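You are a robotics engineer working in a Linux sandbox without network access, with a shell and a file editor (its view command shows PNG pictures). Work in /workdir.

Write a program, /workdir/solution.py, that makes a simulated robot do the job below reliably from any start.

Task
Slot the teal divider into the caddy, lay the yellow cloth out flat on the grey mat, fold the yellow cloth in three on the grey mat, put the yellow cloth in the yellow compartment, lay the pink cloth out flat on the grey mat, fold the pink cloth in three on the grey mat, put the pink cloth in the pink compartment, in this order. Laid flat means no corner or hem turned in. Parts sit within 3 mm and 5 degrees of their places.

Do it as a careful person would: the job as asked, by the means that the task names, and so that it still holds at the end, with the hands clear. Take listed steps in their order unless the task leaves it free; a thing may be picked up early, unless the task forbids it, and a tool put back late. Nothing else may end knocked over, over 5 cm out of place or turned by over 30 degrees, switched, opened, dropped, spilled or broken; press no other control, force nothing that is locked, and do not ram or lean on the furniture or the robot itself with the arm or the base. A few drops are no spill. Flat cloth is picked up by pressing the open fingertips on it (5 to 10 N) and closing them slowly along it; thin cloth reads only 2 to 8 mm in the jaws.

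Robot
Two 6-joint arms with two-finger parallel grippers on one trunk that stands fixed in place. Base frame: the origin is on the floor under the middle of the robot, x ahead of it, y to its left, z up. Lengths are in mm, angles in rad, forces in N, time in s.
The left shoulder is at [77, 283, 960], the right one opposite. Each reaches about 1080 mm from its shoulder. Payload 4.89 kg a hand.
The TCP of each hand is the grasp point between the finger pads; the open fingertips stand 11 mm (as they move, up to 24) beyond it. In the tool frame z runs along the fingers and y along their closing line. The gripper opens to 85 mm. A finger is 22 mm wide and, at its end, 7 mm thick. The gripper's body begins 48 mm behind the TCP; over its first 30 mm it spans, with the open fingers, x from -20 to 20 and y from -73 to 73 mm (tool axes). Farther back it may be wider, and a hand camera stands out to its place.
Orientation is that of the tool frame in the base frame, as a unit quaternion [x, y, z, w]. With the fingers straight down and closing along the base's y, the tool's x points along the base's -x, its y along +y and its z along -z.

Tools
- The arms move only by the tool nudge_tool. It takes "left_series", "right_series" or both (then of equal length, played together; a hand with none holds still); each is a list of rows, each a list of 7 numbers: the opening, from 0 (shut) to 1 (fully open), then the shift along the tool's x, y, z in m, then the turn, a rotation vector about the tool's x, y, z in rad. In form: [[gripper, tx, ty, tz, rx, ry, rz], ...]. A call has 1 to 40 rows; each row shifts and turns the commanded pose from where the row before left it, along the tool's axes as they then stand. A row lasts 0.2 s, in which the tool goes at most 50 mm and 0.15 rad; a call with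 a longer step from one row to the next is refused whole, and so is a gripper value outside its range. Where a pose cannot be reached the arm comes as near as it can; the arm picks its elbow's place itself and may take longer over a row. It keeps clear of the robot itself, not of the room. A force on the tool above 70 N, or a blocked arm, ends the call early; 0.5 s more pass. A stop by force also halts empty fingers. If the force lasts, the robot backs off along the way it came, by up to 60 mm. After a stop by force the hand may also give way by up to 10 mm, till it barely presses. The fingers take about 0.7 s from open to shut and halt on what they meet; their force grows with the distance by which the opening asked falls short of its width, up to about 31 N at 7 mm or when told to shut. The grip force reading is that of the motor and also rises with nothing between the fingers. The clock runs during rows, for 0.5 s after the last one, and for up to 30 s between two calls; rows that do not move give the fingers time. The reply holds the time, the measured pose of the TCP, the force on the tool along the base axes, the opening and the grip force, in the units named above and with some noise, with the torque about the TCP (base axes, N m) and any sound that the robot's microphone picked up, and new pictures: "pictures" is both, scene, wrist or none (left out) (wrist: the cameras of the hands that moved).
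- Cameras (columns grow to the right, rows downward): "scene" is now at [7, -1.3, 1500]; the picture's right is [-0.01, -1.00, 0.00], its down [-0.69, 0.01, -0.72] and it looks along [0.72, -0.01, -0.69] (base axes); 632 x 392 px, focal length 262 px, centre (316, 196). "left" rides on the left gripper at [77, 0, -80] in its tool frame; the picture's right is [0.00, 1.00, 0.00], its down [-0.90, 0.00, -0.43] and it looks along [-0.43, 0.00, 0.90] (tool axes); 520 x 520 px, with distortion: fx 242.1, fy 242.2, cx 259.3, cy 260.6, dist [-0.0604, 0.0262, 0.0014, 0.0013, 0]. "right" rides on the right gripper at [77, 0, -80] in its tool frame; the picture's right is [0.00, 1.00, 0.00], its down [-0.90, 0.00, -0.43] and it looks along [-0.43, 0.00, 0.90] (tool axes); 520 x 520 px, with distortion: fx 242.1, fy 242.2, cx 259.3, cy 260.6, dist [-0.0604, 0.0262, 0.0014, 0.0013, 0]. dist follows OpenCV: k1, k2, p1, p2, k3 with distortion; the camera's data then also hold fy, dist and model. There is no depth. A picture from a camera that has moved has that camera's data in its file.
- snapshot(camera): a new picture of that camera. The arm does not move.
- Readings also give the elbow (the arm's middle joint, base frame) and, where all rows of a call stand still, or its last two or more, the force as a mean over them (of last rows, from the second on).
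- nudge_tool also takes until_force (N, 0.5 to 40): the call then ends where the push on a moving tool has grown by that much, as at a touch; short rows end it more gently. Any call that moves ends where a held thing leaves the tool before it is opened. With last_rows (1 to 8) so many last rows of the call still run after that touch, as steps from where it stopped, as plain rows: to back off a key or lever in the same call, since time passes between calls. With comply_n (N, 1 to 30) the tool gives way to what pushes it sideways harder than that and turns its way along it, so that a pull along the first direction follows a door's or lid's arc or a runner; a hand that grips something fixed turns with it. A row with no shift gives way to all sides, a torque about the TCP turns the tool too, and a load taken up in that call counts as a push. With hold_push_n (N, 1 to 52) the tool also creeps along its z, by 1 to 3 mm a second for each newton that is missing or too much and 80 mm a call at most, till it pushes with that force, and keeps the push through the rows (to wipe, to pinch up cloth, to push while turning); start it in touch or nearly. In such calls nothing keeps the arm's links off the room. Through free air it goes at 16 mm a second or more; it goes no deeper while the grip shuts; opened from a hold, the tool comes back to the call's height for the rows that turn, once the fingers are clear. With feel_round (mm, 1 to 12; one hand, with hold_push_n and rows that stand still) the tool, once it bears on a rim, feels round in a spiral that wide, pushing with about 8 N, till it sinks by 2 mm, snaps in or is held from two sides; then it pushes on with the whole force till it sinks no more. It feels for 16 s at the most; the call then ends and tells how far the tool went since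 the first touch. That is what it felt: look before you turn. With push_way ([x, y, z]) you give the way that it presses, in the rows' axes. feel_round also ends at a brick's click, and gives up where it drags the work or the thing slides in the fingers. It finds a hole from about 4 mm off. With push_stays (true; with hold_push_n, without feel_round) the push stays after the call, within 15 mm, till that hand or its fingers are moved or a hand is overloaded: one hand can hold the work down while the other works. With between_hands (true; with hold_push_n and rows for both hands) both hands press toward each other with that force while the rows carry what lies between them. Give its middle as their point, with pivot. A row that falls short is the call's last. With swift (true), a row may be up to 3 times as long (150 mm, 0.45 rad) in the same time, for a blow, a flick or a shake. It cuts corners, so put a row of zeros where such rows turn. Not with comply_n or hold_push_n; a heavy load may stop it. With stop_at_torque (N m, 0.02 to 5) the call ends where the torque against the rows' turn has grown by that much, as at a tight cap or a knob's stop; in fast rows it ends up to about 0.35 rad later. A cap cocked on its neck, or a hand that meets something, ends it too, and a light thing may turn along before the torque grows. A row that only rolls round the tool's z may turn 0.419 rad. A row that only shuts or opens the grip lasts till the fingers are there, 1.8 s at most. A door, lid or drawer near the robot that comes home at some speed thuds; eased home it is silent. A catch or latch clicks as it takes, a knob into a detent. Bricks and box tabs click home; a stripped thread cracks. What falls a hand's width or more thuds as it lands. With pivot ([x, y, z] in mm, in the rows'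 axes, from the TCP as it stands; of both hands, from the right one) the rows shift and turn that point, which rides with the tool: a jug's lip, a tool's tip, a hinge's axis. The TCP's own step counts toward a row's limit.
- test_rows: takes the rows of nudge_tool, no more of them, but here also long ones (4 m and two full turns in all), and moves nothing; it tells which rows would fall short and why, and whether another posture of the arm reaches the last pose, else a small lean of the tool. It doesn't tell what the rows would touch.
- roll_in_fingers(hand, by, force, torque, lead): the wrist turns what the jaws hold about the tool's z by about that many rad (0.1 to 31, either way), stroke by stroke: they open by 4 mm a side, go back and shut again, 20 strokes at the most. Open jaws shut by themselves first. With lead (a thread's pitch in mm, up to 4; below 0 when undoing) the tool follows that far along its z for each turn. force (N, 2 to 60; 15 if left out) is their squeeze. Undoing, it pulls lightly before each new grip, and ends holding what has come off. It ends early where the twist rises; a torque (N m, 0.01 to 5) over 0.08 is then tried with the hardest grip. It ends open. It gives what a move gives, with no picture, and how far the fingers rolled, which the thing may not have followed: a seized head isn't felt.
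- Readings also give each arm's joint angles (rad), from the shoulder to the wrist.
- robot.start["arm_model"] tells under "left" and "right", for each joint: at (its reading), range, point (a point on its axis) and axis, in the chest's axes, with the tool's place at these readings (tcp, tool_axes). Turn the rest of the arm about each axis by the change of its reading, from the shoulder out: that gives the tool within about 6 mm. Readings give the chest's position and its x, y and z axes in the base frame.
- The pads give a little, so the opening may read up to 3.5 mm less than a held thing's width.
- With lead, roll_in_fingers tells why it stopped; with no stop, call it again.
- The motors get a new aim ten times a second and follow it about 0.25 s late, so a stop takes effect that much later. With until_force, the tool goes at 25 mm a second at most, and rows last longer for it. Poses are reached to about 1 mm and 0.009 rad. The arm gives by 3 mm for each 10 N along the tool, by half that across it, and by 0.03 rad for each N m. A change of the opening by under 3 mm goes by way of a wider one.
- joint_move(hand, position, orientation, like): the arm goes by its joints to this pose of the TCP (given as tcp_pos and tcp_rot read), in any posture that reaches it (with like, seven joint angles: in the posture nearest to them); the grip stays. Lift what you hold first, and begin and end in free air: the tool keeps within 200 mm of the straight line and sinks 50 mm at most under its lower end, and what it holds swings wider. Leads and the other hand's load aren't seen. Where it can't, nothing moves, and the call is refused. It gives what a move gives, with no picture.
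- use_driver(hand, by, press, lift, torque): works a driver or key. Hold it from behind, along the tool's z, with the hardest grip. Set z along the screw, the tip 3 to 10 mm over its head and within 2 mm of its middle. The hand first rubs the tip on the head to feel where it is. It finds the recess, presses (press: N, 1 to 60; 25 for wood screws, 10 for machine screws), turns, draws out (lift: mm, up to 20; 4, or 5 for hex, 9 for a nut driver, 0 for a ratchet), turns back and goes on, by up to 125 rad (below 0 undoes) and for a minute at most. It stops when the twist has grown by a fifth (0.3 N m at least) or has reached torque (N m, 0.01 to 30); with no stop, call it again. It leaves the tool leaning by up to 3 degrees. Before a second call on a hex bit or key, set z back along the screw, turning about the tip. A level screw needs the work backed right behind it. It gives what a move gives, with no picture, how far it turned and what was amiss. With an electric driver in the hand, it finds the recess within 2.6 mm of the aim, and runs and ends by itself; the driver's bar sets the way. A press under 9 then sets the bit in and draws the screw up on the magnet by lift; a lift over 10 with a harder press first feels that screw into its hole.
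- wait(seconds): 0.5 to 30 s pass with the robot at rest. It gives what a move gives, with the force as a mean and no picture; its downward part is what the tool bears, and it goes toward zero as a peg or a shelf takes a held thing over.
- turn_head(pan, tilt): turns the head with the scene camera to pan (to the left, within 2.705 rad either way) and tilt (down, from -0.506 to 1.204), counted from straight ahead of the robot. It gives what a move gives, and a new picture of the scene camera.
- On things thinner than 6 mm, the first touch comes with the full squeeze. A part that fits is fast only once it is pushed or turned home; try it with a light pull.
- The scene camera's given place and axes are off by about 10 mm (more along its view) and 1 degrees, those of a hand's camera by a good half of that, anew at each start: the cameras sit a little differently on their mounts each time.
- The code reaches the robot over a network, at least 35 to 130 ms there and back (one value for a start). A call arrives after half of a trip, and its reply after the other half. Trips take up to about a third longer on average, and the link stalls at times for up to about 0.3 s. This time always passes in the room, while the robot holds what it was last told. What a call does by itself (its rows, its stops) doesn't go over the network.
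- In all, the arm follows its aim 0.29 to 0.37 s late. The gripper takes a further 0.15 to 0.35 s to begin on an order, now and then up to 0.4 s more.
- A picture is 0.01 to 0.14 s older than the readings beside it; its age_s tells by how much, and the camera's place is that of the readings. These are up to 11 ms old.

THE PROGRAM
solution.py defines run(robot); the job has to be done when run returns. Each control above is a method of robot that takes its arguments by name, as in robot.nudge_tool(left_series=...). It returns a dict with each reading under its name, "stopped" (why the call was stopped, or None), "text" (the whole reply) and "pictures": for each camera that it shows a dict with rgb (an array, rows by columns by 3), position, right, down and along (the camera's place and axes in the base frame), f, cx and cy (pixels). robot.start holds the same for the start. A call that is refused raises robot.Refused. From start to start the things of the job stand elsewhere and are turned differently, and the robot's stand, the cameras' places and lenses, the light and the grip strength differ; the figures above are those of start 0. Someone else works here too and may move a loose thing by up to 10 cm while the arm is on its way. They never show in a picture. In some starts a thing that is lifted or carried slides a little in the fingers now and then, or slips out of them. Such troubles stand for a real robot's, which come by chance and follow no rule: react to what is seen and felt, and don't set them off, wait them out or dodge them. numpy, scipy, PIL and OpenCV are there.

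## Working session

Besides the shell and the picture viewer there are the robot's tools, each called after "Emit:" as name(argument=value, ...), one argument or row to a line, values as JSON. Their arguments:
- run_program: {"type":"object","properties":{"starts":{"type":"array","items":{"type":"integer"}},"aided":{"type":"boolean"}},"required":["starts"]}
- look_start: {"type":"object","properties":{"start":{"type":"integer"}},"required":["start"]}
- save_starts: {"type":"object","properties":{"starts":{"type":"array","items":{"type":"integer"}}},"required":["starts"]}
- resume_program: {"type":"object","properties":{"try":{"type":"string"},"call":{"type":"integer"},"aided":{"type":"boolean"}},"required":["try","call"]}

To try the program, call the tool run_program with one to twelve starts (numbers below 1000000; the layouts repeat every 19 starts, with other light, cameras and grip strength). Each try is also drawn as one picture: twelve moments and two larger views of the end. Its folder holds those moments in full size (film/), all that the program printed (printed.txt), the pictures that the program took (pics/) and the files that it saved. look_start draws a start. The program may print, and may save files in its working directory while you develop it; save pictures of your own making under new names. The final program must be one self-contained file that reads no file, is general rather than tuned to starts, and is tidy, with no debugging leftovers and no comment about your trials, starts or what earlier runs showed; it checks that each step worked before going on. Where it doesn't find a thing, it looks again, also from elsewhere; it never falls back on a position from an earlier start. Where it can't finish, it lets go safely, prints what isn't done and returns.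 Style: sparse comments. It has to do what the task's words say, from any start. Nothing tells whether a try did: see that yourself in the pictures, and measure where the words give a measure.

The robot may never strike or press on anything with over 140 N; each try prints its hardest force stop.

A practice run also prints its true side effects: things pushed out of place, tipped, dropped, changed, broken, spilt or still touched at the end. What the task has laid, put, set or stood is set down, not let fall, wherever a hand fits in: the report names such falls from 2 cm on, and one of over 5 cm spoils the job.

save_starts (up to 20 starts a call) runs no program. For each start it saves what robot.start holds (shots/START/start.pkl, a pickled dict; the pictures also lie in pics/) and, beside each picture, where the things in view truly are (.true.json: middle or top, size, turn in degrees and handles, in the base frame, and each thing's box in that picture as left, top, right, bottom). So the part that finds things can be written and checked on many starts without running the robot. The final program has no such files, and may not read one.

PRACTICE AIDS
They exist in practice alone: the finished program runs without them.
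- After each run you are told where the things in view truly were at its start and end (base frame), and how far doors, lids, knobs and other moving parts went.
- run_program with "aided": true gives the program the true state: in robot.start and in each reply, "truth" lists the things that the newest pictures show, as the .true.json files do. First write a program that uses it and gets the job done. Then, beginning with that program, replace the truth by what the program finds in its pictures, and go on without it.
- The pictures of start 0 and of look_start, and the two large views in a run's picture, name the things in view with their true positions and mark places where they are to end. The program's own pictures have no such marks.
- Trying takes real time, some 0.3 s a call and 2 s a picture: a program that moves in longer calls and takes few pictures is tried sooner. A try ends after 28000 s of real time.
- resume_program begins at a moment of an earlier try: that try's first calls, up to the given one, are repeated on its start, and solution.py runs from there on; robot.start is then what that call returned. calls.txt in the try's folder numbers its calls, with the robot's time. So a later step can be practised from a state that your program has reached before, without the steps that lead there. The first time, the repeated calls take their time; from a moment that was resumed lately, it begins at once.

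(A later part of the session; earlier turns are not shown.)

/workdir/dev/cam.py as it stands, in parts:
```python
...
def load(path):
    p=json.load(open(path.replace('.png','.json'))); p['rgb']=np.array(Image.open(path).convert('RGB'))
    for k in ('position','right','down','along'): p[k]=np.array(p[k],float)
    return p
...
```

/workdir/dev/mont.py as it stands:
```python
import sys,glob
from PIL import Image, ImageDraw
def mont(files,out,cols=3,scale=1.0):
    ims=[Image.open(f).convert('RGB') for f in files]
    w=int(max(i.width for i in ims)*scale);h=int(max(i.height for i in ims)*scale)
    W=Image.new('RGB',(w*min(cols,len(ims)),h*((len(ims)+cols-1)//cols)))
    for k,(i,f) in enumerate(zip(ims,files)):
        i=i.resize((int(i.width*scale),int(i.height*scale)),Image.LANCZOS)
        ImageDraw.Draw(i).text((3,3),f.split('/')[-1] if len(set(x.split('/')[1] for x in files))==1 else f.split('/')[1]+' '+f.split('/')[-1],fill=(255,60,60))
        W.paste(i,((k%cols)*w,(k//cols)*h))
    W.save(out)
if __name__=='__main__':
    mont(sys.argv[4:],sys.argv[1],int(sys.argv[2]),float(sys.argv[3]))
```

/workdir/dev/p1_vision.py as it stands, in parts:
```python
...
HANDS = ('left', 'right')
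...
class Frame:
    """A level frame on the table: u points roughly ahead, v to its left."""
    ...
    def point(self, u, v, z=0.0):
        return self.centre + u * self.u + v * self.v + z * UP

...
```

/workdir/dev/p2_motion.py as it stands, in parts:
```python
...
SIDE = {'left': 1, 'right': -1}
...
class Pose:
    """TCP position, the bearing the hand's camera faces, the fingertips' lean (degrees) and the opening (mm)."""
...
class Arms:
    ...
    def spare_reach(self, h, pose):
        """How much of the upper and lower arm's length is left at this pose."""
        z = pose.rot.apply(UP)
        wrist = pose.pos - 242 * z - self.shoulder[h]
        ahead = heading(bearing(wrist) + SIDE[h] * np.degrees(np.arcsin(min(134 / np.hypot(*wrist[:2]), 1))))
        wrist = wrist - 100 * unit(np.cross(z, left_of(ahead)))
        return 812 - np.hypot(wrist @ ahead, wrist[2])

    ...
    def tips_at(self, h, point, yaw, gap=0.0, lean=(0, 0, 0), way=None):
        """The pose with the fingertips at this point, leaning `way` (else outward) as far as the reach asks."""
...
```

```bash
cd /workdir; sed -n '/seated True/,$p' runs/031_start105/log.txt | cut -c1-260 | head -50; echo; grep -n -B8 -A8 "stopped: .*70\|stopped: .*force" runs/031_start112/log.txt | cut -c1-220 | head -120
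```

```text
 106.8 seated True
 114.6 SHEET 1 [ 20. 296.] -2 size [193. 188.] side 172 ang [135, 87, 90, 82] sides [162. 173. 158. 186.] top [(46.0, [6, 3, 2, 2])]
 114.6   take left [759.58 410.65 747.73] 8 -91.23 [0. 0. 0.]
 114.6   take right [755.58 224.65 747.73] 16 88.77 [ 0.26 12.    0.  ]
 120.0   unmoved 0.15
 125.5   touch [1.62 3.84] [(array([-0.4,  0.2,  7.7]), [0.03, 0.09, -0.03]), (array([-0.2, -1. ,  7.8]), [-0.03, -0.05, 0.02])]
 128.3   shut [('left', 1.9), ('right', 1.8)]
 129.2   pinched [('left', 1.9), ('right', 1.8)]
 137.0    stopped: stopped in row 10 (left hand): the force on the tool changed by as much as was asked; the commanded pose now lies on the row's line, as far along as the tool got
 137.0   span 183.37
 143.2    stopped: stopped in row 6 (right hand): the held thing left the tool; the commanded pose is now the measured one
 143.2    LOST ['right'] [0.3]
 166.1 SHEET 2 [-11. -22.] 4 size [251. 119.] side 144 ang [163, 123, 107, 138] sides [234.  63. 236.  57.] top [(41.0, [5, 7, 2, 4])]
 166.1   take left [758.58  62.24 740.73] 0 -76.93 [0. 0. 0.]
 166.1   take right [771.58   6.24 740.73] 0 103.07 [0. 0. 0.]
 170.2    stopped: stopped in row 1 (left hand): the arm was blocked (hand on the other arm); the commanded pose is now the measured one
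 171.3   unmoved 0.04
 172.7    stopped: stopped in row 2 (left hand): the force on the tool changed by as much as was asked; the commanded pose now lies on the row's line, as far along as the tool got
 175.5   touch [82.96 90.69] [(array([-5.4,  2.1, -0. ]), [-0.27, -0.62, -0.25]), (array([ 5.8, -2.1, -0.2]), [0.28, 0.55, -0.23])]
 181.7 SHEET 3 [-12. -18.] 0 size [253. 116.] side 144 ang [161, 130, 107, 138] sides [232.  65. 235.  57.] top [(41.0, [3, 6, 1, 3])]
 181.7   take left [758.29  62.67 740.73] 0 -76.7 [0. 0. 0.]
 181.7   take right [771.29   7.67 740.73] 0 103.3 [0. 0. 0.]
 185.6    stopped: stopped in row 1 (left hand): the arm was blocked (hand on the other arm); the commanded pose is now the measured one
 186.7   unmoved 0.05
 188.2    stopped: stopped in row 2 (left hand): the force on the tool changed by as much as was asked (hand on the other arm); the commanded pose now lies on the row's line, as far along as the tool got
 191.0   touch [81.17 94.58] [(array([-4.7,  1.3,  0.2]), [-0.2, -0.59, -0.22]), (array([ 4.9, -1.2, -0.3]), [0.16, 0.52, -0.17])]
 197.2 SHEET 4 [-11. -20.] 4 size [251. 117.] side 144 ang [160, 124, 109, 134] sides [235.  62. 237.  56.] top [(41.0, [6, 8, 2, 4])]
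 197.2   take left [759.29  62.17 740.73] 0 -76.46 [0. 0. 0.]
 197.2   take right [772.29   8.17 740.73] 0 103.54 [0. 0. 0.]
 201.1    stopped: stopped in row 1 (left hand): the arm was blocked (hand on the other arm); the commanded pose is now the measured one
 202.3   unmoved 0.04
 203.6    stopped: stopped in row 2 (left hand): the force on the tool changed by as much as was asked (hand on the other arm); the commanded pose now lies on the row's line, as far along as the tool got
 206.3   touch [83.79 95.62] [(array([-4. ,  5.1, -0.3]), [-0.62, -0.44, -0.04]), (array([ 4. , -5.1,  0.2]), [0.55, 0.43, -0.17])]
 212.2 SHEET 5 [-11. -20.] 4 size [251. 117.] side 143 ang [161, 124, 111, 130] sides [234.  62. 236.  56.] top [(41.0, [4, 9, 1, 5])]
 212.2   take left [757.85  63.01 740.73] 0 -74.48 [0. 0. 0.]
 212.2   take right [772.85   9.01 740.73] 0 105.52 [0. 0. 0.]
 216.3    stopped: stopped in row 1 (left hand): the arm was blocked (hand on the other arm); the commanded pose is now the measured one
 217.5   unmoved 0.03
 218.8    stopped: stopped in row 2 (left hand): the force on the tool changed by as much as was asked (hand on the other arm); the commanded pose now lies on the row's line, as far along as the tool got
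 221.6   touch [78.71 93.23] [(array([-3.8,  5.2, -0.1]), [-0.63, -0.52, -0.1]), (array([ 4. , -5.1,  0.1]), [0.61, 0.48, -0.13])]
 227.9 SHEET 6 [-11. -20.] 4 size [252. 117.] side 144 ang [164, 130, 106, 139] sides [233.  64. 235.  57.] top [(41.0, [6, 6, 2, 3])]
 227.9   take left [759.45  62.09 740.73] 0 -78.89 [0. 0. 0.]
 227.9   take right [770.45   6.09 740.73] 0 101.11 [0. 0. 0.]
 231.9    stopped: stopped in row 1 (left hand): the arm was blocked (hand on the other arm); the commanded pose is now the measured one
 233.0   unmoved 0.02
 234.4    stopped: stopped in row 2 (left hand): the force on the tool changed by as much as was asked (hand on the other arm); the commanded pose now lies on the row's line, as far along as the tool got
 237.2   touch [80.21 94.33] [(array([-3.5,  5.2, -0.1]), [-0.67, -0.53, -0.08]), (array([ 3.8, -5.2,  0. ]), [0.6, 0.46, -0.22])]
 243.4 SHEET 7 [-11. -20.] 4 size [250. 117.] side 143 ang [161, 127, 107, 130] sides [233.  63. 236.  56.] top [(41.0, [3, 8, 2, 5])]
 243.4   take left [758.48  62.49 740.73] 0 -75.47 [0. 0. 0.]
 243.4   take right [772.48   8.49 740.73] 0 104.53 [0. 0. 0.]

8-  69.0   fit_caddy [ 764.72 -299.34   -0.01  149.      8.77] 0.07 [34, 18, 38, 20]
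9-  75.4 seen [-0.57 -0.   15.52] [-1.25 -0.   -0.  ] 2.38 299.71
10-  78.1 seen [ -2.5   -0.   -18.59] [-1.25 -0.   -0.  ] 0.95 300.61
11-  86.8 seen [-0.84 -0.   -0.04] [-1.25 -0.   -0.  ] -18.11 300.77
12-  86.8 far [  6.79 -11.34] [-0.4  0.   0.6] [0.01, -0.01, -0.02]
13-  88.2 wall [-2.7 -0.2 -1.4] [-0.03, 0.1, 0.02]
14-  96.8 seen [-0.94 -0.   -0.04] [-1.25 -0.   -0.  ] 0.1 299.41
15-  96.8 near [-12.27 -12.17] [-2.  -0.1  0.5] [-0.01, -0.03, 0.03]
16:  99.4    stopped: stopped in row 9 (right hand): the force on the tool changed by as much as was asked; the commanded pose now lies on the row's line, as far along as the tool got
17- 101.3 down [ 2.82  0.02 -2.21] [3.97 0.09 9.65] [0.02, 0.16, -0.04]
18- 102.2 seated? [45.01 43.35]
19- 104.9 seated? [45.04 44.09]
20- 104.9 seated True
21- 113.9 SHEET 1 [-51. 288.] 0 size [192. 187.] side 172 ang [141, 90, 90, 90] sides [160. 172. 158. 185.] top [(46.0, [6, 5, 2, 1])]
22- 113.9   take left [782.69 406.27 748.34] 8 -87.52 [0. 0. 0.]
23- 113.9   take right [790.69 221.27 748.34] 20 77.48 [ 3.47 15.62  0.  ]
24- 121.2   unmoved 0.16
25- 127.1   touch [1.11 3.92] [(array([-0.4,  0.5,  7.6]), [0.03, 0.12, 0.01]), (array([-0.1, -1.1,  8. ]), [-0.1, -0.09, -0.02])]
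26- 129.8   shut [('left', 1.9), ('right', 1.6)]
27- 130.7   pinched [('left', 1.9), ('right', 1.6)]
28: 138.8    stopped: stopped in row 9 (right hand): the force on the tool changed by as much as was asked; the commanded pose now lies on the row's line, as far along as the tool got
29- 138.8   span 165.4
30- 155.8 SHEET 2 [ 32. -25.] 1 size [255. 263.] side 247 ang [94, 95, 75, 174] sides [227. 253. 243. 238.] top [(11.0, [1, 1, 5, 21])]
31- 165.8   touch [0.96 0.76] [(array([-0.4,  0.1,  2.1]), [0.01, 0.03, 0.0]), (array([-0.4, -0.4,  2.3]), [0.0, 0.0, 0.0])]
32- 172.7 SHEET 3 [-19.  -5.] -1 size [266. 266.] side 254 ang [98, 94, 87, 128] sides [254. 259. 255. 238.] top [(12.0, [3, 2, 3, 1])]
33- 182.8   touch [1.06 0.96] [(array([-0.6,  0.2,  2.3]), [0.02, -0.01, 0.03]), (array([-0.6, -0.4,  2.2]), [-0.01, 0.05, 0.03])]
34- 189.4 SHEET 4 [ 25. -19.] 1 size [266. 268.] side 255 ang [99, 94, 83, 118] sides [254. 258. 254. 245.] top [(12.0, [3, 1, 2, 18])]
35- 199.3   touch [0.76 0.66] [(array([-0.4, -0.7,  2.1]), [-0.06, 0.02, -0.03]), (array([-0.4, -0. ,  2.2]), [0.03, 0.0, -0.01])]
36- 206.0 SHEET 5 [-21.  -5.] -1 size [264. 268.] side 256 ang [98, 94, 82, 108] sides [253. 260. 255. 254.] top [(4.0, [3, 2, 2, 3])]
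--
46- 247.3   touch [1.42 1.62] [(array([-1.8,  0.7,  7.9]), [-0.03, 0.28, -0.01]), (array([-1.8, -0.8,  7.8]), [-0.05, 0.25, 0.01])]
47- 250.4   shut [('left', 4.9), ('right', 8.1)]
48- 257.7 NOTE squeezed [6.7]
49- 265.0 NOTE squeezed [5.6]
50- 266.9   pinched [('left', 2.8), ('right', 2.2)]
51- 270.6   hanging 96 51.49
52- 275.7   carried True [2.8, 2.2] [  0.06 -25.     0.  ]
53- 275.7   below [[np.float64(1.0), np.float64(1.0)], [np.float64(0.0), np.float64(0.0)]]
54: 282.1    stopped: stopped in row 13 (right hand): the force on the tool changed by as much as was asked; the commanded pose now lies on the row's line, as far along as the tool got
55- 282.1   lowered True False [  0.06 -25.     0.  ] [[-11.0, 110.0, 10], [-11.0, -112.0, 12]]
56- 289.0   upright [0. 0. 0.]
57- 299.6   fit_caddy [ 769.25 -299.21    0.18  149.33    8.59] 0.11 [60, 20, 20, 60, 20, 20]
58- 299.6   caddy [-0.45  0.61] [-0.15  0.  ]
59- 299.6 STORED 0.26 [] [([[133, -25], [129, 48], [-125, 48], [-121, -32]], 34.0)]
60- 308.1 SHEET 9 [120. 289.] -1 size [191. 193.] side 174 ang [94, 95, 85, 105] sides [177. 166. 188. 148.] top [(41.0, [3, 7, 9, 7])]
61- 308.1   take left [787.19 399.27 748.34] 0 -91.04 [0. 0. 0.]
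62- 308.1   take right [784.19 233.27 748.34] 16 73.96 [ 8.84 30.75  0.  ]
63- 322.0   touch [-0.54] [(array([-0.4,  0.2,  1.8]), [0.02, 0.02, 0.02])]
64: 322.9    stopped: stopped in row 2 (left hand): the force on the tool passed its limit at 70 N (the readings are from after the stop); the commanded pose is now the measured one
65- 332.2   touch [1.76] [(array([-0.5,  0.1,  2.4]), [-0.03, -0.01, -0.04])]
66- 341.8 SHEET 10 [ 22. 287.] -4 size [237. 181.] side 164 ang [99, 90, 86, 92] sides [184.  56. 234. 198.] top [(54.0, [0, 7, 6, 8])]
67- 341.8   take left [906.07 392.1  748.34] 32 -120.32 [0. 0. 0.]
68- 341.8   take right [806.07 221.1  748.34] 18 59.68 [12.12 20.72  0.  ]
69- 347.8   unmoved 0.06
70: 350.9    stopped: stopped in row 5 (right hand): the force on the tool changed by as much as was asked; the commanded pose now lies on the row's line, as far along as the tool got
71- 353.7   touch [1.01 4.95] [(array([-1. ,  0.3,  7.5]), [-0.01, -0.01, 0.01]), (array([ 0. , -0.7,  8.1]), [0.07, 0.1, 0.03])]
72- 356.4   shut [('left', 1.6), ('right', 1.7)]
73- 357.3   pinched [('left', 1.6), ('right', 1.7)]
74: 365.4    stopped: stopped in row 11 (right hand): the force on the tool changed by as much as was asked; the commanded pose now lies on the row's line, as far along as the tool got
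75- 365.4   span 182.11
76- 383.1 SHEET 11 [31.  6.] -1 size [258. 268.] side 239 ang [98, 95, 90, 90] sides [251. 210. 246. 256.] top [(23.0, [3, 2, 1, 1])]
77- 393.0   touch [0.66 0.76] [(array([-0.4,  0.3,  2.3]), [-0.02, -0.01, -0.02]), (array([-0.4, -0.2,  1.9]), [-0.03, 0.0, 0.0])]
78- 400.3 SHEET 12 [-17.  -2.] 0 size [263. 270.] side 255 ang [106, 98, 94, 94] sides [254. 257. 254. 253.] top [(7.0, [2, 3, 2, 3])]
79- 405.1   unmoved 0.05
80- 411.6   touch [0.66 0.96] [(array([-2. ,  0.8,  8.5]), [0.02, 0.1, 0.03]), (array([-1.9, -0.9,  7.8]), [-0.08, 0.05, 0.01])]
81- 414.5   shut [('left', 2.5), ('right', 2.2)]
82- 416.0   pinched [('left', 2.0), ('right', 2.2)]
```

```bash
cd /workdir; cat dev/tops.py; cat dev/kinds.py; python3 dev/mont.py v/a.png 3 1 runs/031_start105/top01* runs/031_start105/top02* runs/031_start105/top03*
```

```text
import sys,glob,cv2,numpy as np
# tops.py RUN scale [first last] [starts...]: one row of top views a start
run,sc=sys.argv[1],float(sys.argv[2]); a,b=int(sys.argv[3]),int(sys.argv[4]); only=sys.argv[5:]
rows=[]
for d in sorted(glob.glob(f'runs/{run}_start*'),key=lambda s:int(s.split('start')[1])):
    if only and d.split('start')[1] not in only: continue
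    r=[]
    for f in sorted(glob.glob(d+'/top*.png'))[a-1:b]:
        im=cv2.imread(f); c=im.shape[0]//2; im=cv2.resize(im[c-185:c+185,c-185:c+185],None,fx=sc,fy=sc,interpolation=cv2.INTER_AREA if sc<1 else cv2.INTER_CUBIC)
        cv2.putText(im,d.split('start')[1]+':'+f.split('top')[1][:2],(2,12),0,0.45,(0,0,255),1); r.append(im)
    rows.append(r)
h=max(i.shape[0] for r in rows for i in r); n=max(map(len,rows)); per=max(1,int(1700/(h*n)))
W=np.zeros((h*((len(rows)+per-1)//per),h*n*min(per,len(rows)),3),np.uint8)
for k,r in enumerate(rows):
    for j,i in enumerate(r): W[k//per*h:k//per*h+i.shape[0],((k%per)*n+j)*h:((k%per)*n+j)*h+i.shape[1]]=i
cv2.imwrite('v/a.png',W)
import sys,glob,cv2,numpy as np
# kinds.py RUN scale percols [starts]: strip, curtain and caddy pictures of each store
run,sc,per=sys.argv[1],float(sys.argv[2]),int(sys.argv[3]); only=sys.argv[4:]
T=[]
for d in sorted(glob.glob(f'runs/{run}_start*'),key=lambda s:int(s.split('start')[1])):
    if only and d.split('start')[1] not in only: continue
    fs=sorted(glob.glob(d+'/top*.png'))
    for i,f in enumerate(fs):
        if 'curtain' not in f: continue
        a=cv2.imread(fs[i-1])[190:330,105:415]; b=cv2.imread(f)[140:400,105:415]
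        c=np.rot90(cv2.imread(fs[i+1])[100:420,170:350])[:,5:-5] if i+1<len(fs) and 'caddy' in fs[i+1] else np.zeros((180,310,3),np.uint8)
        im=cv2.resize(np.vstack([a,b[:170],c]),None,fx=sc,fy=sc,interpolation=cv2.INTER_AREA if sc<1 else cv2.INTER_CUBIC)
        cv2.putText(im,d.split('start')[1]+':'+fs[i-1].split('top')[1][:2],(2,12),0,0.5,(0,0,255),1); T.append(np.pad(im,((0,4),(0,4),(0,0))))
T+=[T[0]*0]*(-len(T)%per)
cv2.imwrite('v/a.png',np.vstack([np.hstack(T[i:i+per]) for i in range(0,len(T),per)]))
```

View /workdir/v/a.png

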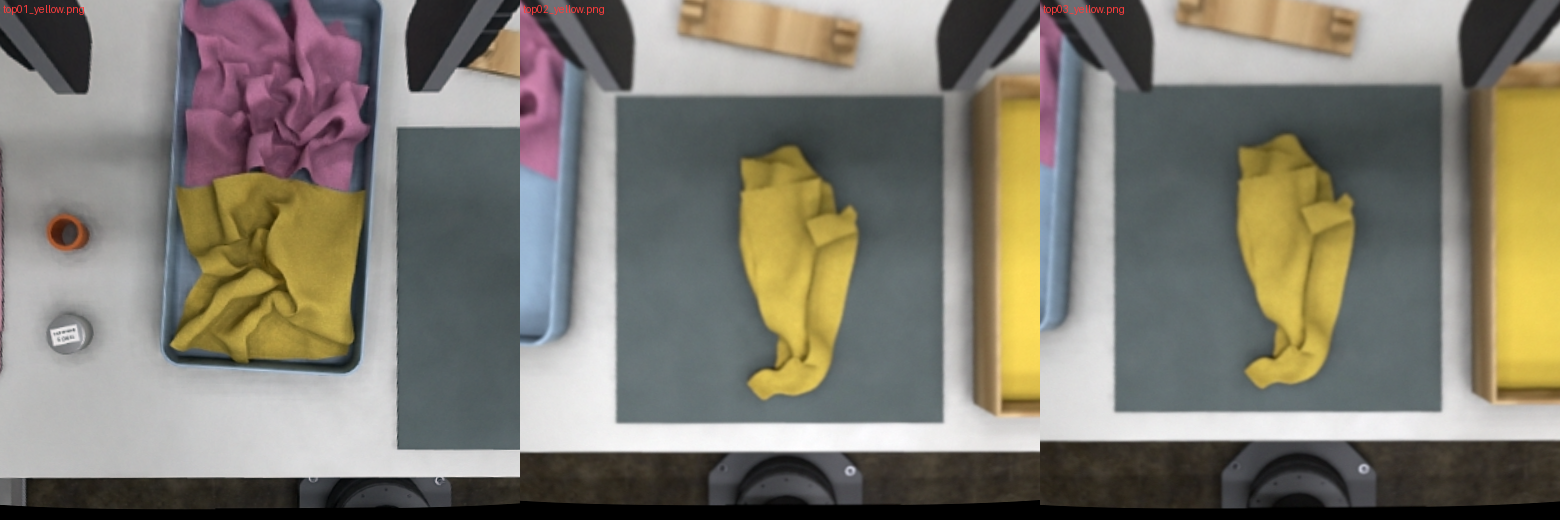

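```bash
cd /workdir; cat dev/mont.py; python3 dev/mont.py v/a.png 7 0.45 runs/031_start107/top0[1-9]* runs/031_start107/top1[0-4]* runs/031_start97/top0[5-9]* runs/031_start97/top1[0-8]*
```

```text
import sys,glob
from PIL import Image, ImageDraw
def mont(files,out,cols=3,scale=1.0):
    ims=[Image.open(f).convert('RGB') for f in files]
    w=int(max(i.width for i in ims)*scale);h=int(max(i.height for i in ims)*scale)
    W=Image.new('RGB',(w*min(cols,len(ims)),h*((len(ims)+cols-1)//cols)))
    for k,(i,f) in enumerate(zip(ims,files)):
        i=i.resize((int(i.width*scale),int(i.height*scale)),Image.LANCZOS)
        ImageDraw.Draw(i).text((3,3),f.split('/')[-1] if len(set(x.split('/')[1] for x in files))==1 else f.split('/')[1]+' '+f.split('/')[-1],fill=(255,60,60))
        W.paste(i,((k%cols)*w,(k//cols)*h))
    W.save(out)
if __name__=='__main__':
    mont(sys.argv[4:],sys.argv[1],int(sys.argv[2]),float(sys.argv[3]))
```

View /workdir/v/a.png

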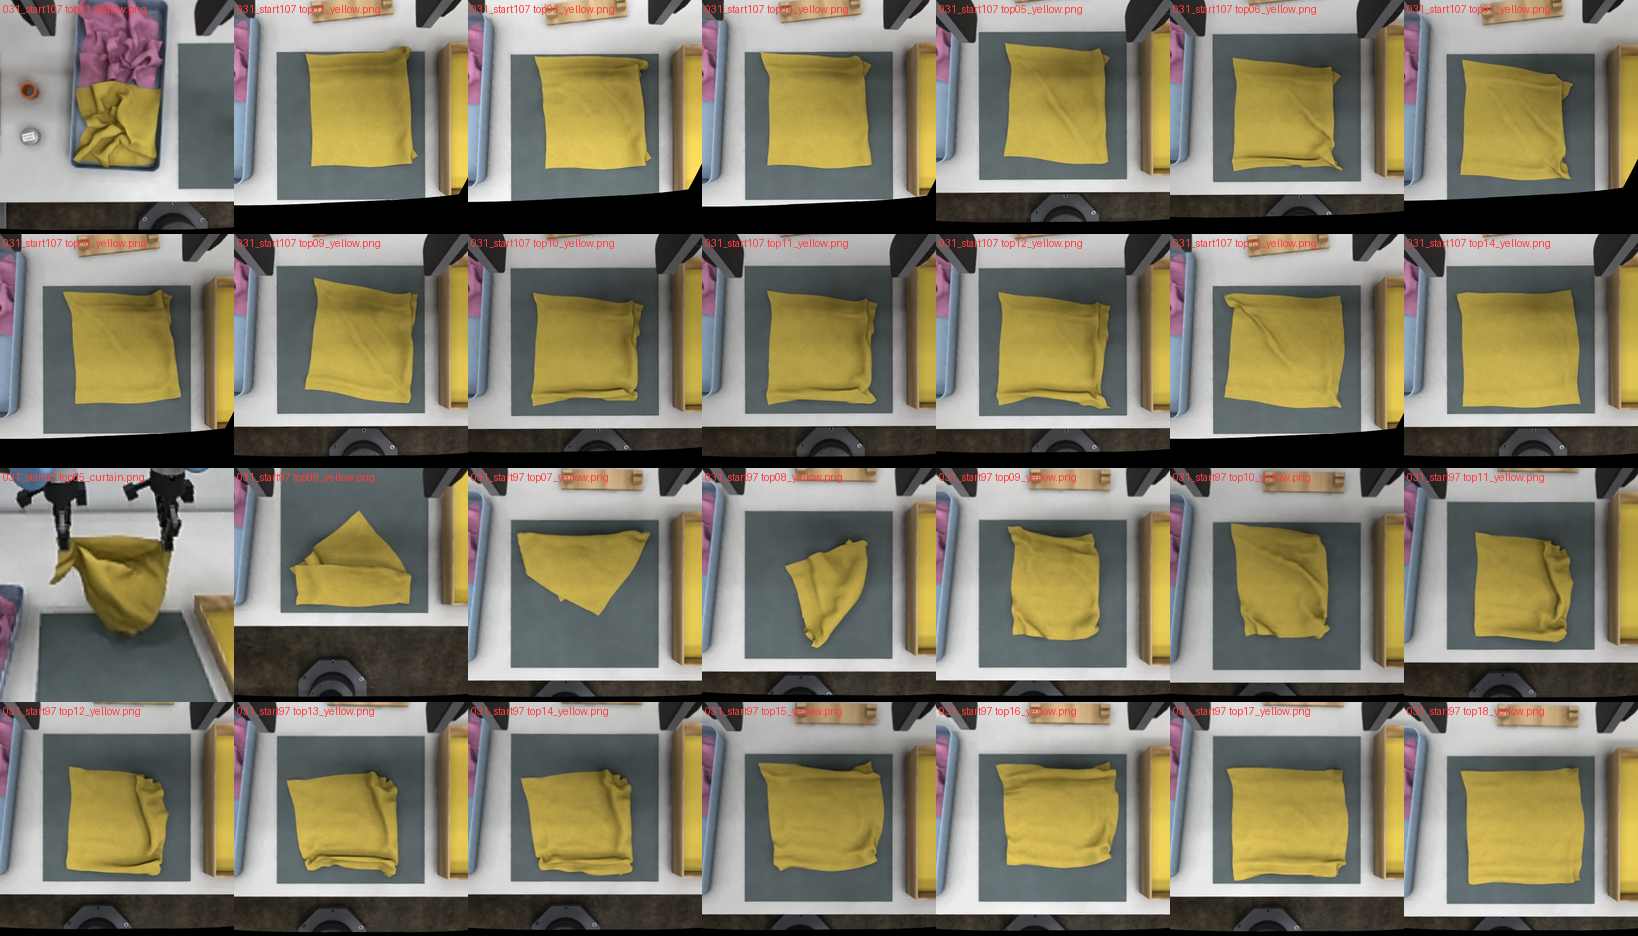

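```bash
cd /workdir; ls runs/031_start97/top* | wc -l; python3 dev/mont.py v/a.png 7 0.45 runs/031_start97/top04* runs/031_start97/top2[238-9]* runs/031_start97/top3[6-9]* runs/031_start97/top4[67]* runs/031_start97/top6[3-6]* runs/031_start97/top8[89]* runs/031_start97/top90* runs/031_start112/top09* runs/031_start112/top10*; grep -n "shut\|pinched\|lowered\|carried\|upright\|folded\|LOST" runs/031_start97/log.txt | cut -c1-200 | awk 'NR>0' | grep -A6 folded | head -90
```

```text
90
38: 201.0   folded [array([0., 0., 0.]), array([-20.  ,   0.08,   0.  ])]
44: 230.2   shut [('left', 2.9), ('right', 9.4)]
48: 240.1   pinched [('left', 2.5), ('right', 8.6)]
59: 287.4   shut [('left', 1.5), ('right', 1.6)]
60: 288.6   pinched [('left', 1.5), ('right', 1.6)]
68: 327.4   shut [('left', 2.0), ('right', 0.2)]
69: 329.1   pinched [('left', 2.0), ('right', 1.8)]
--
150: 743.1   folded [array([0., 0., 0.]), array([-19.99,   0.49,   0.  ])]
156: 774.2   shut [('left', 10.1), ('right', 2.7)]
160: 784.9   pinched [('left', 8.7), ('right', 2.4)]
170: 827.2   shut [('left', 2.2), ('right', 2.2)]
171: 828.2   pinched [('left', 2.2), ('right', 2.2)]
181: 902.1   shut [('left', 1.6), ('right', 1.5)]
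182: 903.1   pinched [('left', 1.6), ('right', 1.5)]
183: 907.7   folded [array([0., 0., 0.]), array([-20.,   0.,   0.])]
189: 935.4   shut [('left', 10.0), ('right', 2.4)]
193: 951.3   pinched [('left', 9.3), ('right', 2.4)]
203: 993.4   shut [('left', 0.3), ('right', 0.0)]
205: 994.7   pinched [('left', 0.3), ('right', 0.0)]
207:1003.0   shut [('left', 1.8), ('right', 2.1)]
208:1004.0   pinched [('left', 1.8), ('right', 2.1)]
--
235:1146.1   folded [array([0., 0., 0.]), array([-18.  ,  -0.14,   0.  ])]
241:1174.4   shut [('left', 10.4), ('right', 9.2)]
245:1195.0   pinched [('left', 11.2), ('right', 8.2)]
248:1208.7   carried True [10.0, 2.8] [ -0.09 -25.     0.  ]
250:1214.9   lowered True True [  2.28 -28.22   0.  ] [[-8.0, 111.0, 11], [-11.0, -112.0, 9]]
251:1222.0   upright [ 14.2  -19.35   0.  ]
254:1246.0   shut [('right', 1.9)]
--
375:1798.4   folded [array([0., 0., 0.]), array([-20.  ,   0.24,   0.  ])]
381:1825.9   shut [('left', 7.6), ('right', 3.2)]
385:1842.1   pinched [('left', 8.2), ('right', 2.9)]
388:1855.8   carried True [7.2, 2.9] [ -0.1 -25.    0. ]
390:1862.2   lowered True True [  2.27 -28.22   0.  ] [[-11.0, 111.0, 9], [-9.0, -112.0, 7]]
391:1869.2   upright [ 14.22 -19.33   0.  ]
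395:1893.2   shut [('right', 0.3)]
--
500:2433.9   folded [array([2., 0., 0.]), array([-16.,   0.,   0.])]
506:2462.1   shut [('left', 3.0), ('right', 2.6)]
507:2463.1   pinched [('left', 3.0), ('right', 2.6)]
517:2501.8   shut [('left', 4.5), ('right', 1.4)]
518:2503.5   pinched [('left', 3.6), ('right', 1.4)]
519:2506.1    LOST ['right'] [0.0]
520:2522.9 FAILED the yellow cloth could not be folded and put away
```

View /workdir/v/a.png

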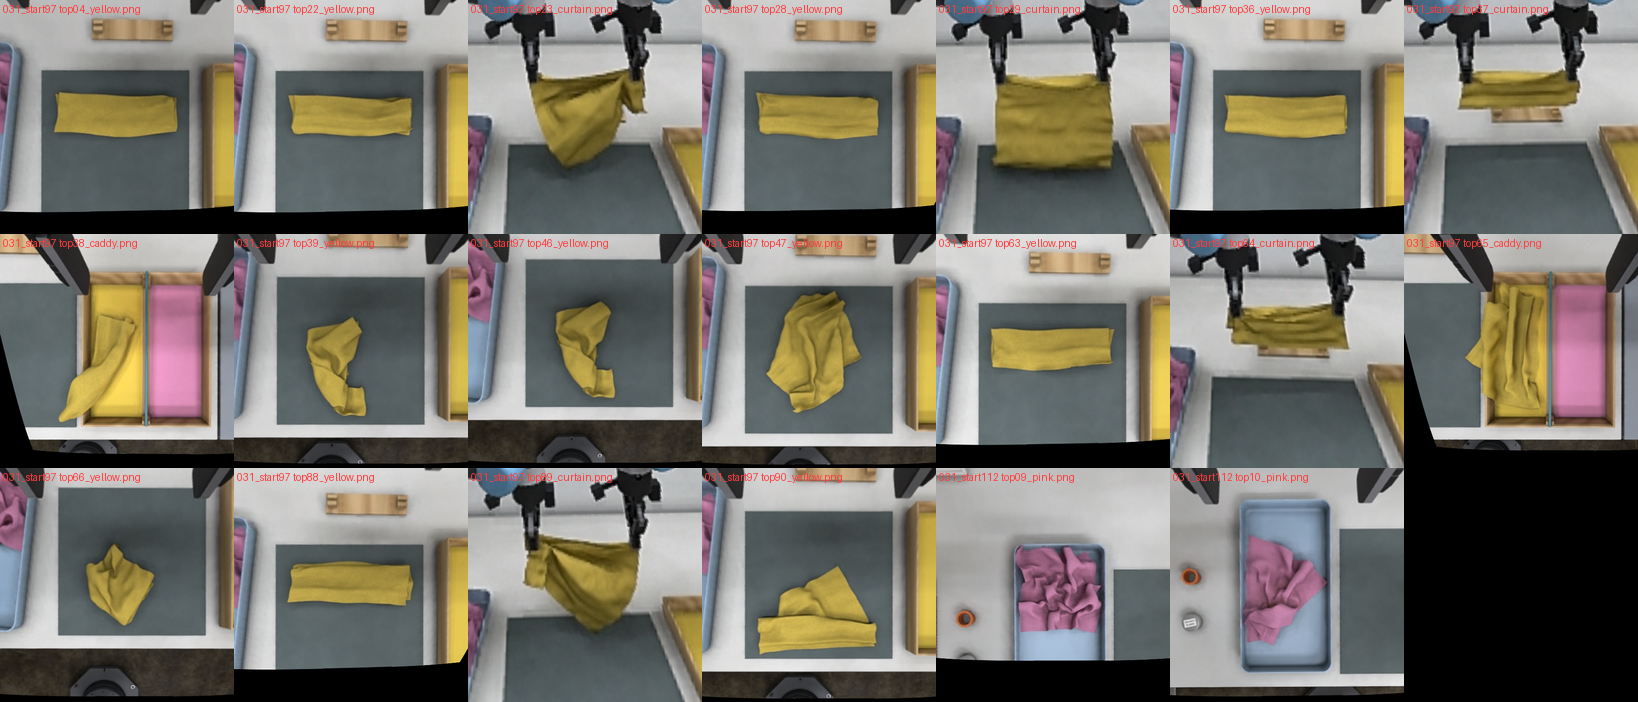

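```bash
cd /workdir; cat dev/mock.py | head -80; cat > dev/t_lean.py <<'EOF'
import sys,pickle
exec(open('dev/p1_vision.py').read()+open('dev/p2_motion.py').read()+open('dev/dbg.py').read())
class R: pass
r=R(); r.start=pickle.load(open('shots/209/start.pkl','rb'))
arms=Arms(r)
for mx,my in sorted(set((l[0],l[1]) for l in _LAYOUTS)):
    mat=Frame((mx,my,742),0)
    print(mx,my,[i for i,l in enumerate(_LAYOUTS) if l[:2]==(mx,my)],[(arms.tips_at(h,mat.point(42,SIDE[h]*110,3),-90,40,7*mat.u).lean.round(),round(arms.spare_reach(h,Pose(mat.point(42,SIDE[h]*110,25),-90,7*mat.u)))) for h in HANDS])
EOF
python3 dev/t_lean.py; grep -h -B1 -A1 "shut" runs/031_start97/log.txt | grep -B1 "shut.*\(9\.\|10\.\|7\.6\|3\.0\)" | cut -c1-220
```

```text
# dry run of the cloth moves on an ideal robot: catches exceptions, reports reach and arm clearance
import sys,os,pickle
os.chdir('/tmp'); sys.path.insert(0,'/workdir/dev')
src=open('/workdir/solution.py').read(); exec(src)
import cam
caps=open('/workdir/dev/caps.py').read(); exec(caps[caps.index('def links'):caps.index("if __name__")])
def log(*a): pass
def show(*a): pass
def in_caddy(*a): pass
def picture(*a): pass
def curtain(*a): pass
class Mock:
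    class Refused(Exception): pass
    def __init__(s):
        s.start=pickle.load(open('/workdir/shots/0/start.pkl','rb')); s.now=dict(s.start); s.rec=[]
    def nudge_tool(s,**kw):
        rows={h:kw[h+'_series'] for h in HANDS if h+'_series' in kw}
        for i in range(len(next(iter(rows.values())))):
            for h,r in rows.items():
                g,*t=r[i]; R=Rot.from_quat(s.now[h+'_tcp_rot'])
                assert np.linalg.norm(t[:3])<0.0501 and np.linalg.norm(t[3:])<0.1501,(t,)
                s.now[h+'_tcp_pos']=(np.array(s.now[h+'_tcp_pos'])+R.apply(t[:3])*1000).tolist(); s.now[h+'_tcp_rot']=(R*Rot.from_rotvec(t[3:])).as_quat().tolist()
                s.now[h+'_grip_width']=max(g*85,2)
            s.rec.append({h:Pose.of(s.now[h+'_tcp_pos'],Rot.from_quat(s.now[h+'_tcp_rot']),0,s.now[h+'_grip_width']) for h in HANDS})
        return dict(s.now,stopped=None,time_s=0)
    def snapshot(s,camera): return s.start
    def turn_head(s,**k): return s.start
def rect(c,size,z=743):
    p=Plan.__new__(Plan); p.origin=np.array(c[:2],float)-260; p.res=1.; p.z=z
    m=np.zeros((520,520),bool); m[260-size[1]//2:260+size[1]//2,260-size[0]//2:260+size[0]//2]=1
    return Sheet(p,m)
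def report(tag):
    rec=r.rec; r.rec=[]
    if not rec: return ''
    c=min(clear(p['left'],p['right']) for p in rec[::2]); sp=min(arms.spare_reach(h,p[h]) for p in rec for h in HANDS)
    far=max((p[h].pos-242*p[h].rot.apply(UP))[0] for p in rec for h in HANDS)
    return f"{tag}: clr {c[0]}{'' if c[0]>40 else c[1:]} reach {sp:.0f} wx {far-tab.mat.centre[0]:.0f} |"
Cloth.unmoved=lambda *a:True
if __name__=='__main__':
  for k in map(int,sys.argv[1:]):
    r=Mock(); arms=Arms(r); L=_LAYOUTS[k]; tab=Table.__new__(Table); tab.arms=arms
    tab.mat=Frame((*L[:2],741),0); tab.caddy=Frame((L[0]+5,L[1]-325,745),0); tab.yellow_side=1; out=[]
    for name in ('yellow','pink'):
        c=Cloth(tab,name); arms.park(*HANDS); r.rec=[]; m=tab.mat
        c.lay(rect((L[2]+(-90 if name=='yellow' else 88),L[3]),(190,186),749),1 if name=='yellow' else -1); out.append(report('lay'))
        if name=='pink':
            c.lay(rect(m.centre,(260,260)),1);c.lay(rect(m.centre,(260,260)),-1); c.draw_edge(rect(m.centre,(260,260)),1); c.draw_edge(rect(m.centre,(260,260)),-1); out.append(report('relay'))
            c.fold(rect(m.point(-18,0),(260,260))); out.append(report('fold'))
        c.hanging_length=lambda:60; c.compartment_below=lambda g:True
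        c.store(rect(m.point(68,0),(94,264))); out.append(report('store'))
    c.compartment_below=lambda g:False; c.store(rect(m.point(68,0),(94,264))); out.append(report('back'))
    arms.holding['left']=0.8; c.put_back(); out.append(report('one'))
    Cloth.hanging_length(c); Cloth.compartment_below(c,c.compartment()); c.is_folded(rect(m.point(68,0),(94,264))); c.best_end(rect(m.centre,(260,260))); c.is_flat(rect(m.centre,(260,260)),112)
    print(k,*out)
610 -75 [4, 8, 16] [(array([7., 0., 0.]), 242), (array([7., 0., 0.]), 315)]
660 -75 [1, 18] [(array([7., 0., 0.]), 199), (array([7., 0., 0.]), 268)]
660 -25 [6, 13] [(array([7., 0., 0.]), 225), (array([7., 0., 0.]), 248)]
660 25 [5, 10, 11] [(array([7., 0., 0.]), 248), (array([7., 0., 0.]), 225)]
660 75 [15] [(array([7., 0., 0.]), 268), (array([7., 0., 0.]), 199)]
710 -75 [14] [(array([7., 0., 0.]), 156), (array([7., 0., 0.]), 220)]
710 -25 [7, 9] [(array([7., 0., 0.]), 180), (array([7., 0., 0.]), 202)]
710 25 [3] [(array([7., 0., 0.]), 202), (array([7., 0., 0.]), 180)]
710 75 [12] [(array([7., 0., 0.]), 220), (array([7., 0., 0.]), 156)]
760 -125 [2] [(array([7., 0., 0.]), 87), (array([7., 0., 0.]), 187)]
760 -25 [0] [(array([7., 0., 0.]), 135), (array([7., 0., 0.]), 155)]
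760 25 [17] [(array([7., 0., 0.]), 155), (array([7., 0., 0.]), 135)]
 227.0   touch [1.51 1.19] [(array([-1.8,  1.2,  7.9]), [0.03, 0.26, -0.01]), (array([-1.3, -0.2,  7.9]), [-0.05, 0.29, -0.01])]
 230.2   shut [('left', 2.9), ('right', 9.4)]
--
 480.9   touch [1.3 1.9] [(array([-1.7,  1.2,  8.1]), [0.0, 0.12, 0.02]), (array([-0.1, -0.4,  6.8]), [-0.01, 0.15, 0.0])]
 483.7   shut [('left', 2.1), ('right', 9.3)]
--
 537.6   touch [1.3 0.6] [(array([-0.8,  0.3,  9. ]), [-0.04, -0.04, -0.07]), (array([-1.5, -0.6,  8. ]), [0.02, 0.02, -0.01])]
 540.5   shut [('left', 8.5), ('right', 9.3)]
--
 771.0   touch [1.09 1.1 ] [(array([-1.8,  1. ,  7.3]), [-0.02, 0.2, -0.01]), (array([-1. , -0. ,  7.7]), [-0.01, 0.19, 0.03])]
 774.2   shut [('left', 10.1), ('right', 2.7)]
--
 932.2   touch [1.3 1.3] [(array([-1. , -0.3,  7.7]), [0.09, 0.21, 0.0]), (array([-2. , -0.4,  8. ]), [0.0, 0.24, 0.02])]
 935.4   shut [('left', 10.0), ('right', 2.4)]
--
1170.5   touch [1.32 1.41] [(array([-1.3,  0.6,  7.9]), [0.01, 0.22, 0.01]), (array([-1.2, -0.2,  8.2]), [-0.01, 0.26, -0.02])]
1174.4   shut [('left', 10.4), ('right', 9.2)]
--
1822.7   touch [1.41 1.51] [(array([-1.4,  1.2,  7.9]), [0.03, 0.29, -0.11]), (array([-1.4, -0.6,  8. ]), [0.07, 0.27, 0.02])]
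1825.9   shut [('left', 7.6), ('right', 3.2)]
--
2458.2   touch [1.52 1.4 ] [(array([-1.8,  1.1,  7.9]), [0.0, 0.26, -0.04]), (array([-1. , -0.4,  8.1]), [0.04, 0.25, -0.01])]
2462.1   shut [('left', 3.0), ('right', 2.6)]
```

```bash
cd /workdir; ls runs/031_start97 | grep -v top; sed -n 150,160p runs/031_start97/calls.txt | cut -c1-400; ls runs/031_start97/pics | head; grep -l grip_force runs/031_start97/* 2>/dev/null; for r in 020 021 022 023 031; do for d in runs/${r}_start*; do echo -n "$d: "; grep -B1 "hanging" -B6 $d/log.txt | grep "pinched\|hanging" | sed 's/.*pinched//; s/.*hanging/H/; s/[^0-9. H]//g' | tr '\n' ' '; echo; done; done
```

```text
calls.txt
film
film.png
log.txt
pics
printed.txt
solution.py
150 304.0 s nudge_tool
151 306.6 s nudge_tool
152 308.0 s nudge_tool
153 309.2 s nudge_tool
154 310.5 s nudge_tool
155 313.8 s nudge_tool
156 314.0 s snapshot
157 317.8 s nudge_tool
158 319.0 s nudge_tool
159 319.1 s snapshot
160 321.9 s nudge_tool
000_left.json
000_left.png
000_right.json
000_right.png
000_scene.json
000_scene.png
002_scene.json
002_scene.png
003_scene.json
003_scene.png
runs/020_start19: 
runs/020_start21: 
runs/020_start23: 
runs/020_start24: 
runs/020_start25: 
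runs/020_start26: 
runs/020_start31: 
runs/020_start33: 
runs/021_start38: 
runs/021_start39:   3.1  5.3 H 96 44.33   2.4  2.5 H 100 43.26 
runs/021_start40: 
runs/021_start42:   2.4  2.3 H 100 49.75   2.7  3.3 H 68 48.44 
runs/021_start43:   2.0  2.1 H 224 41.72   3.3  7.4 H 192 43.11 
runs/021_start44:   2.4  2.4 H 104 50.32   2.8  2.8 H 100 51.65 
runs/021_start45:   2.7  2.5 H 92 52.27   2.5  2.1 H 88 54.95 
runs/021_start50:   2.4  7.9 H 188 56.46   2.6  2.7 H 88 53.93   2.4  2.1 H 196 53.01 
runs/021_start51:   2.2  2.0 H 224 61.6   1.7  8.0 H 220 60.85 
runs/021_start52:   2.0  2.0 H 92 54.06   3.1  1.9 H 92 53.72 
runs/021_start54:   5.6  2.7 H 88 52.68   2.9  2.5 H 100 51.84 
runs/021_start55: 
runs/022_start12: 
runs/022_start40: 
runs/022_start44: 
runs/022_start55: 
runs/022_start60: 
runs/022_start65: 
runs/022_start66: 
runs/022_start67: 
runs/022_start68: 
runs/022_start72: 
runs/022_start75: 
runs/022_start77: 
runs/023_start57: 
runs/023_start58:   9.3  2.6 H 192 50.33 
runs/023_start59: 
runs/023_start61: 
runs/023_start62: 
runs/023_start63: 
runs/023_start64:   4.9  2.4 H 112 45.86 
runs/023_start69: 
runs/023_start70:   2.9  2.9 H 112 48.97   3.8  2.1 H 80 45.53   2.6  10.2 H 208 43.92   3.1  2.3 H 92 50.77 
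runs/023_start71:   2.2  3.4 H 96 48.52   2.7  8.5 H 208 49.87   2.6  3.2 H 80 51.06 
runs/023_start73: 
runs/023_start74:   8.2  10.1 H 92 45.35 
runs/031_start100:   9.6  2.7 H 196 49.71   2.8  2.7 H 88 50.51   3.5  2.4 H 84 46.17 
runs/031_start102:   2.5  3.8 H 88 50.99   1.8  2.5 H 108 48.93 
runs/031_start104:   2.4  2.6 H 88 50.63   2.6  2.5 H 88 49.26 
runs/031_start105: 
runs/031_start107:   3.4  2.8 H 88 51.87   2.3  2.4 H 100 47.01 
runs/031_start109:   2.6  2.8 H 104 51.87   4.2  2.0 H 72 51.66 
runs/031_start110:   2.6  3.5 H 84 45.02   4.0  2.4 H 84 48.92 
runs/031_start112:   2.8  2.2 H 96 51.49   2.4  2.4 H 96 52.48 
runs/031_start113:   2.4  2.6 H 96 53.39   2.4  2.9 H 96 54.47 
runs/031_start95:   7.3  2.9 H 200 51.62   2.0  2.5 H 96 53.42   3.2  2.3 H 80 53.65 
runs/031_start97:   2.5  8.6 H 212 49.12   8.7  2.4 H 204 43.81   9.3  2.4 H 208 48.97   11.2  8.2 H 84 48.34   8.2  2.9 H 92 46.6   3.0  2.6 H 196 46.24 
runs/031_start98:   2.8  2.6 H 92 54.51   2.6  2.4 H 100 54.43 grep: runs/020_start19/log.txt: No such file or directory
grep: runs/020_start21/log.txt: No such file or directory
grep: runs/020_start24/log.txt: No such file or directory
grep: runs/020_start25/log.txt: No such file or directory
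grep: runs/020_start26/log.txt: No such file or directory
grep: runs/020_start33/log.txt: No such file or directory
```

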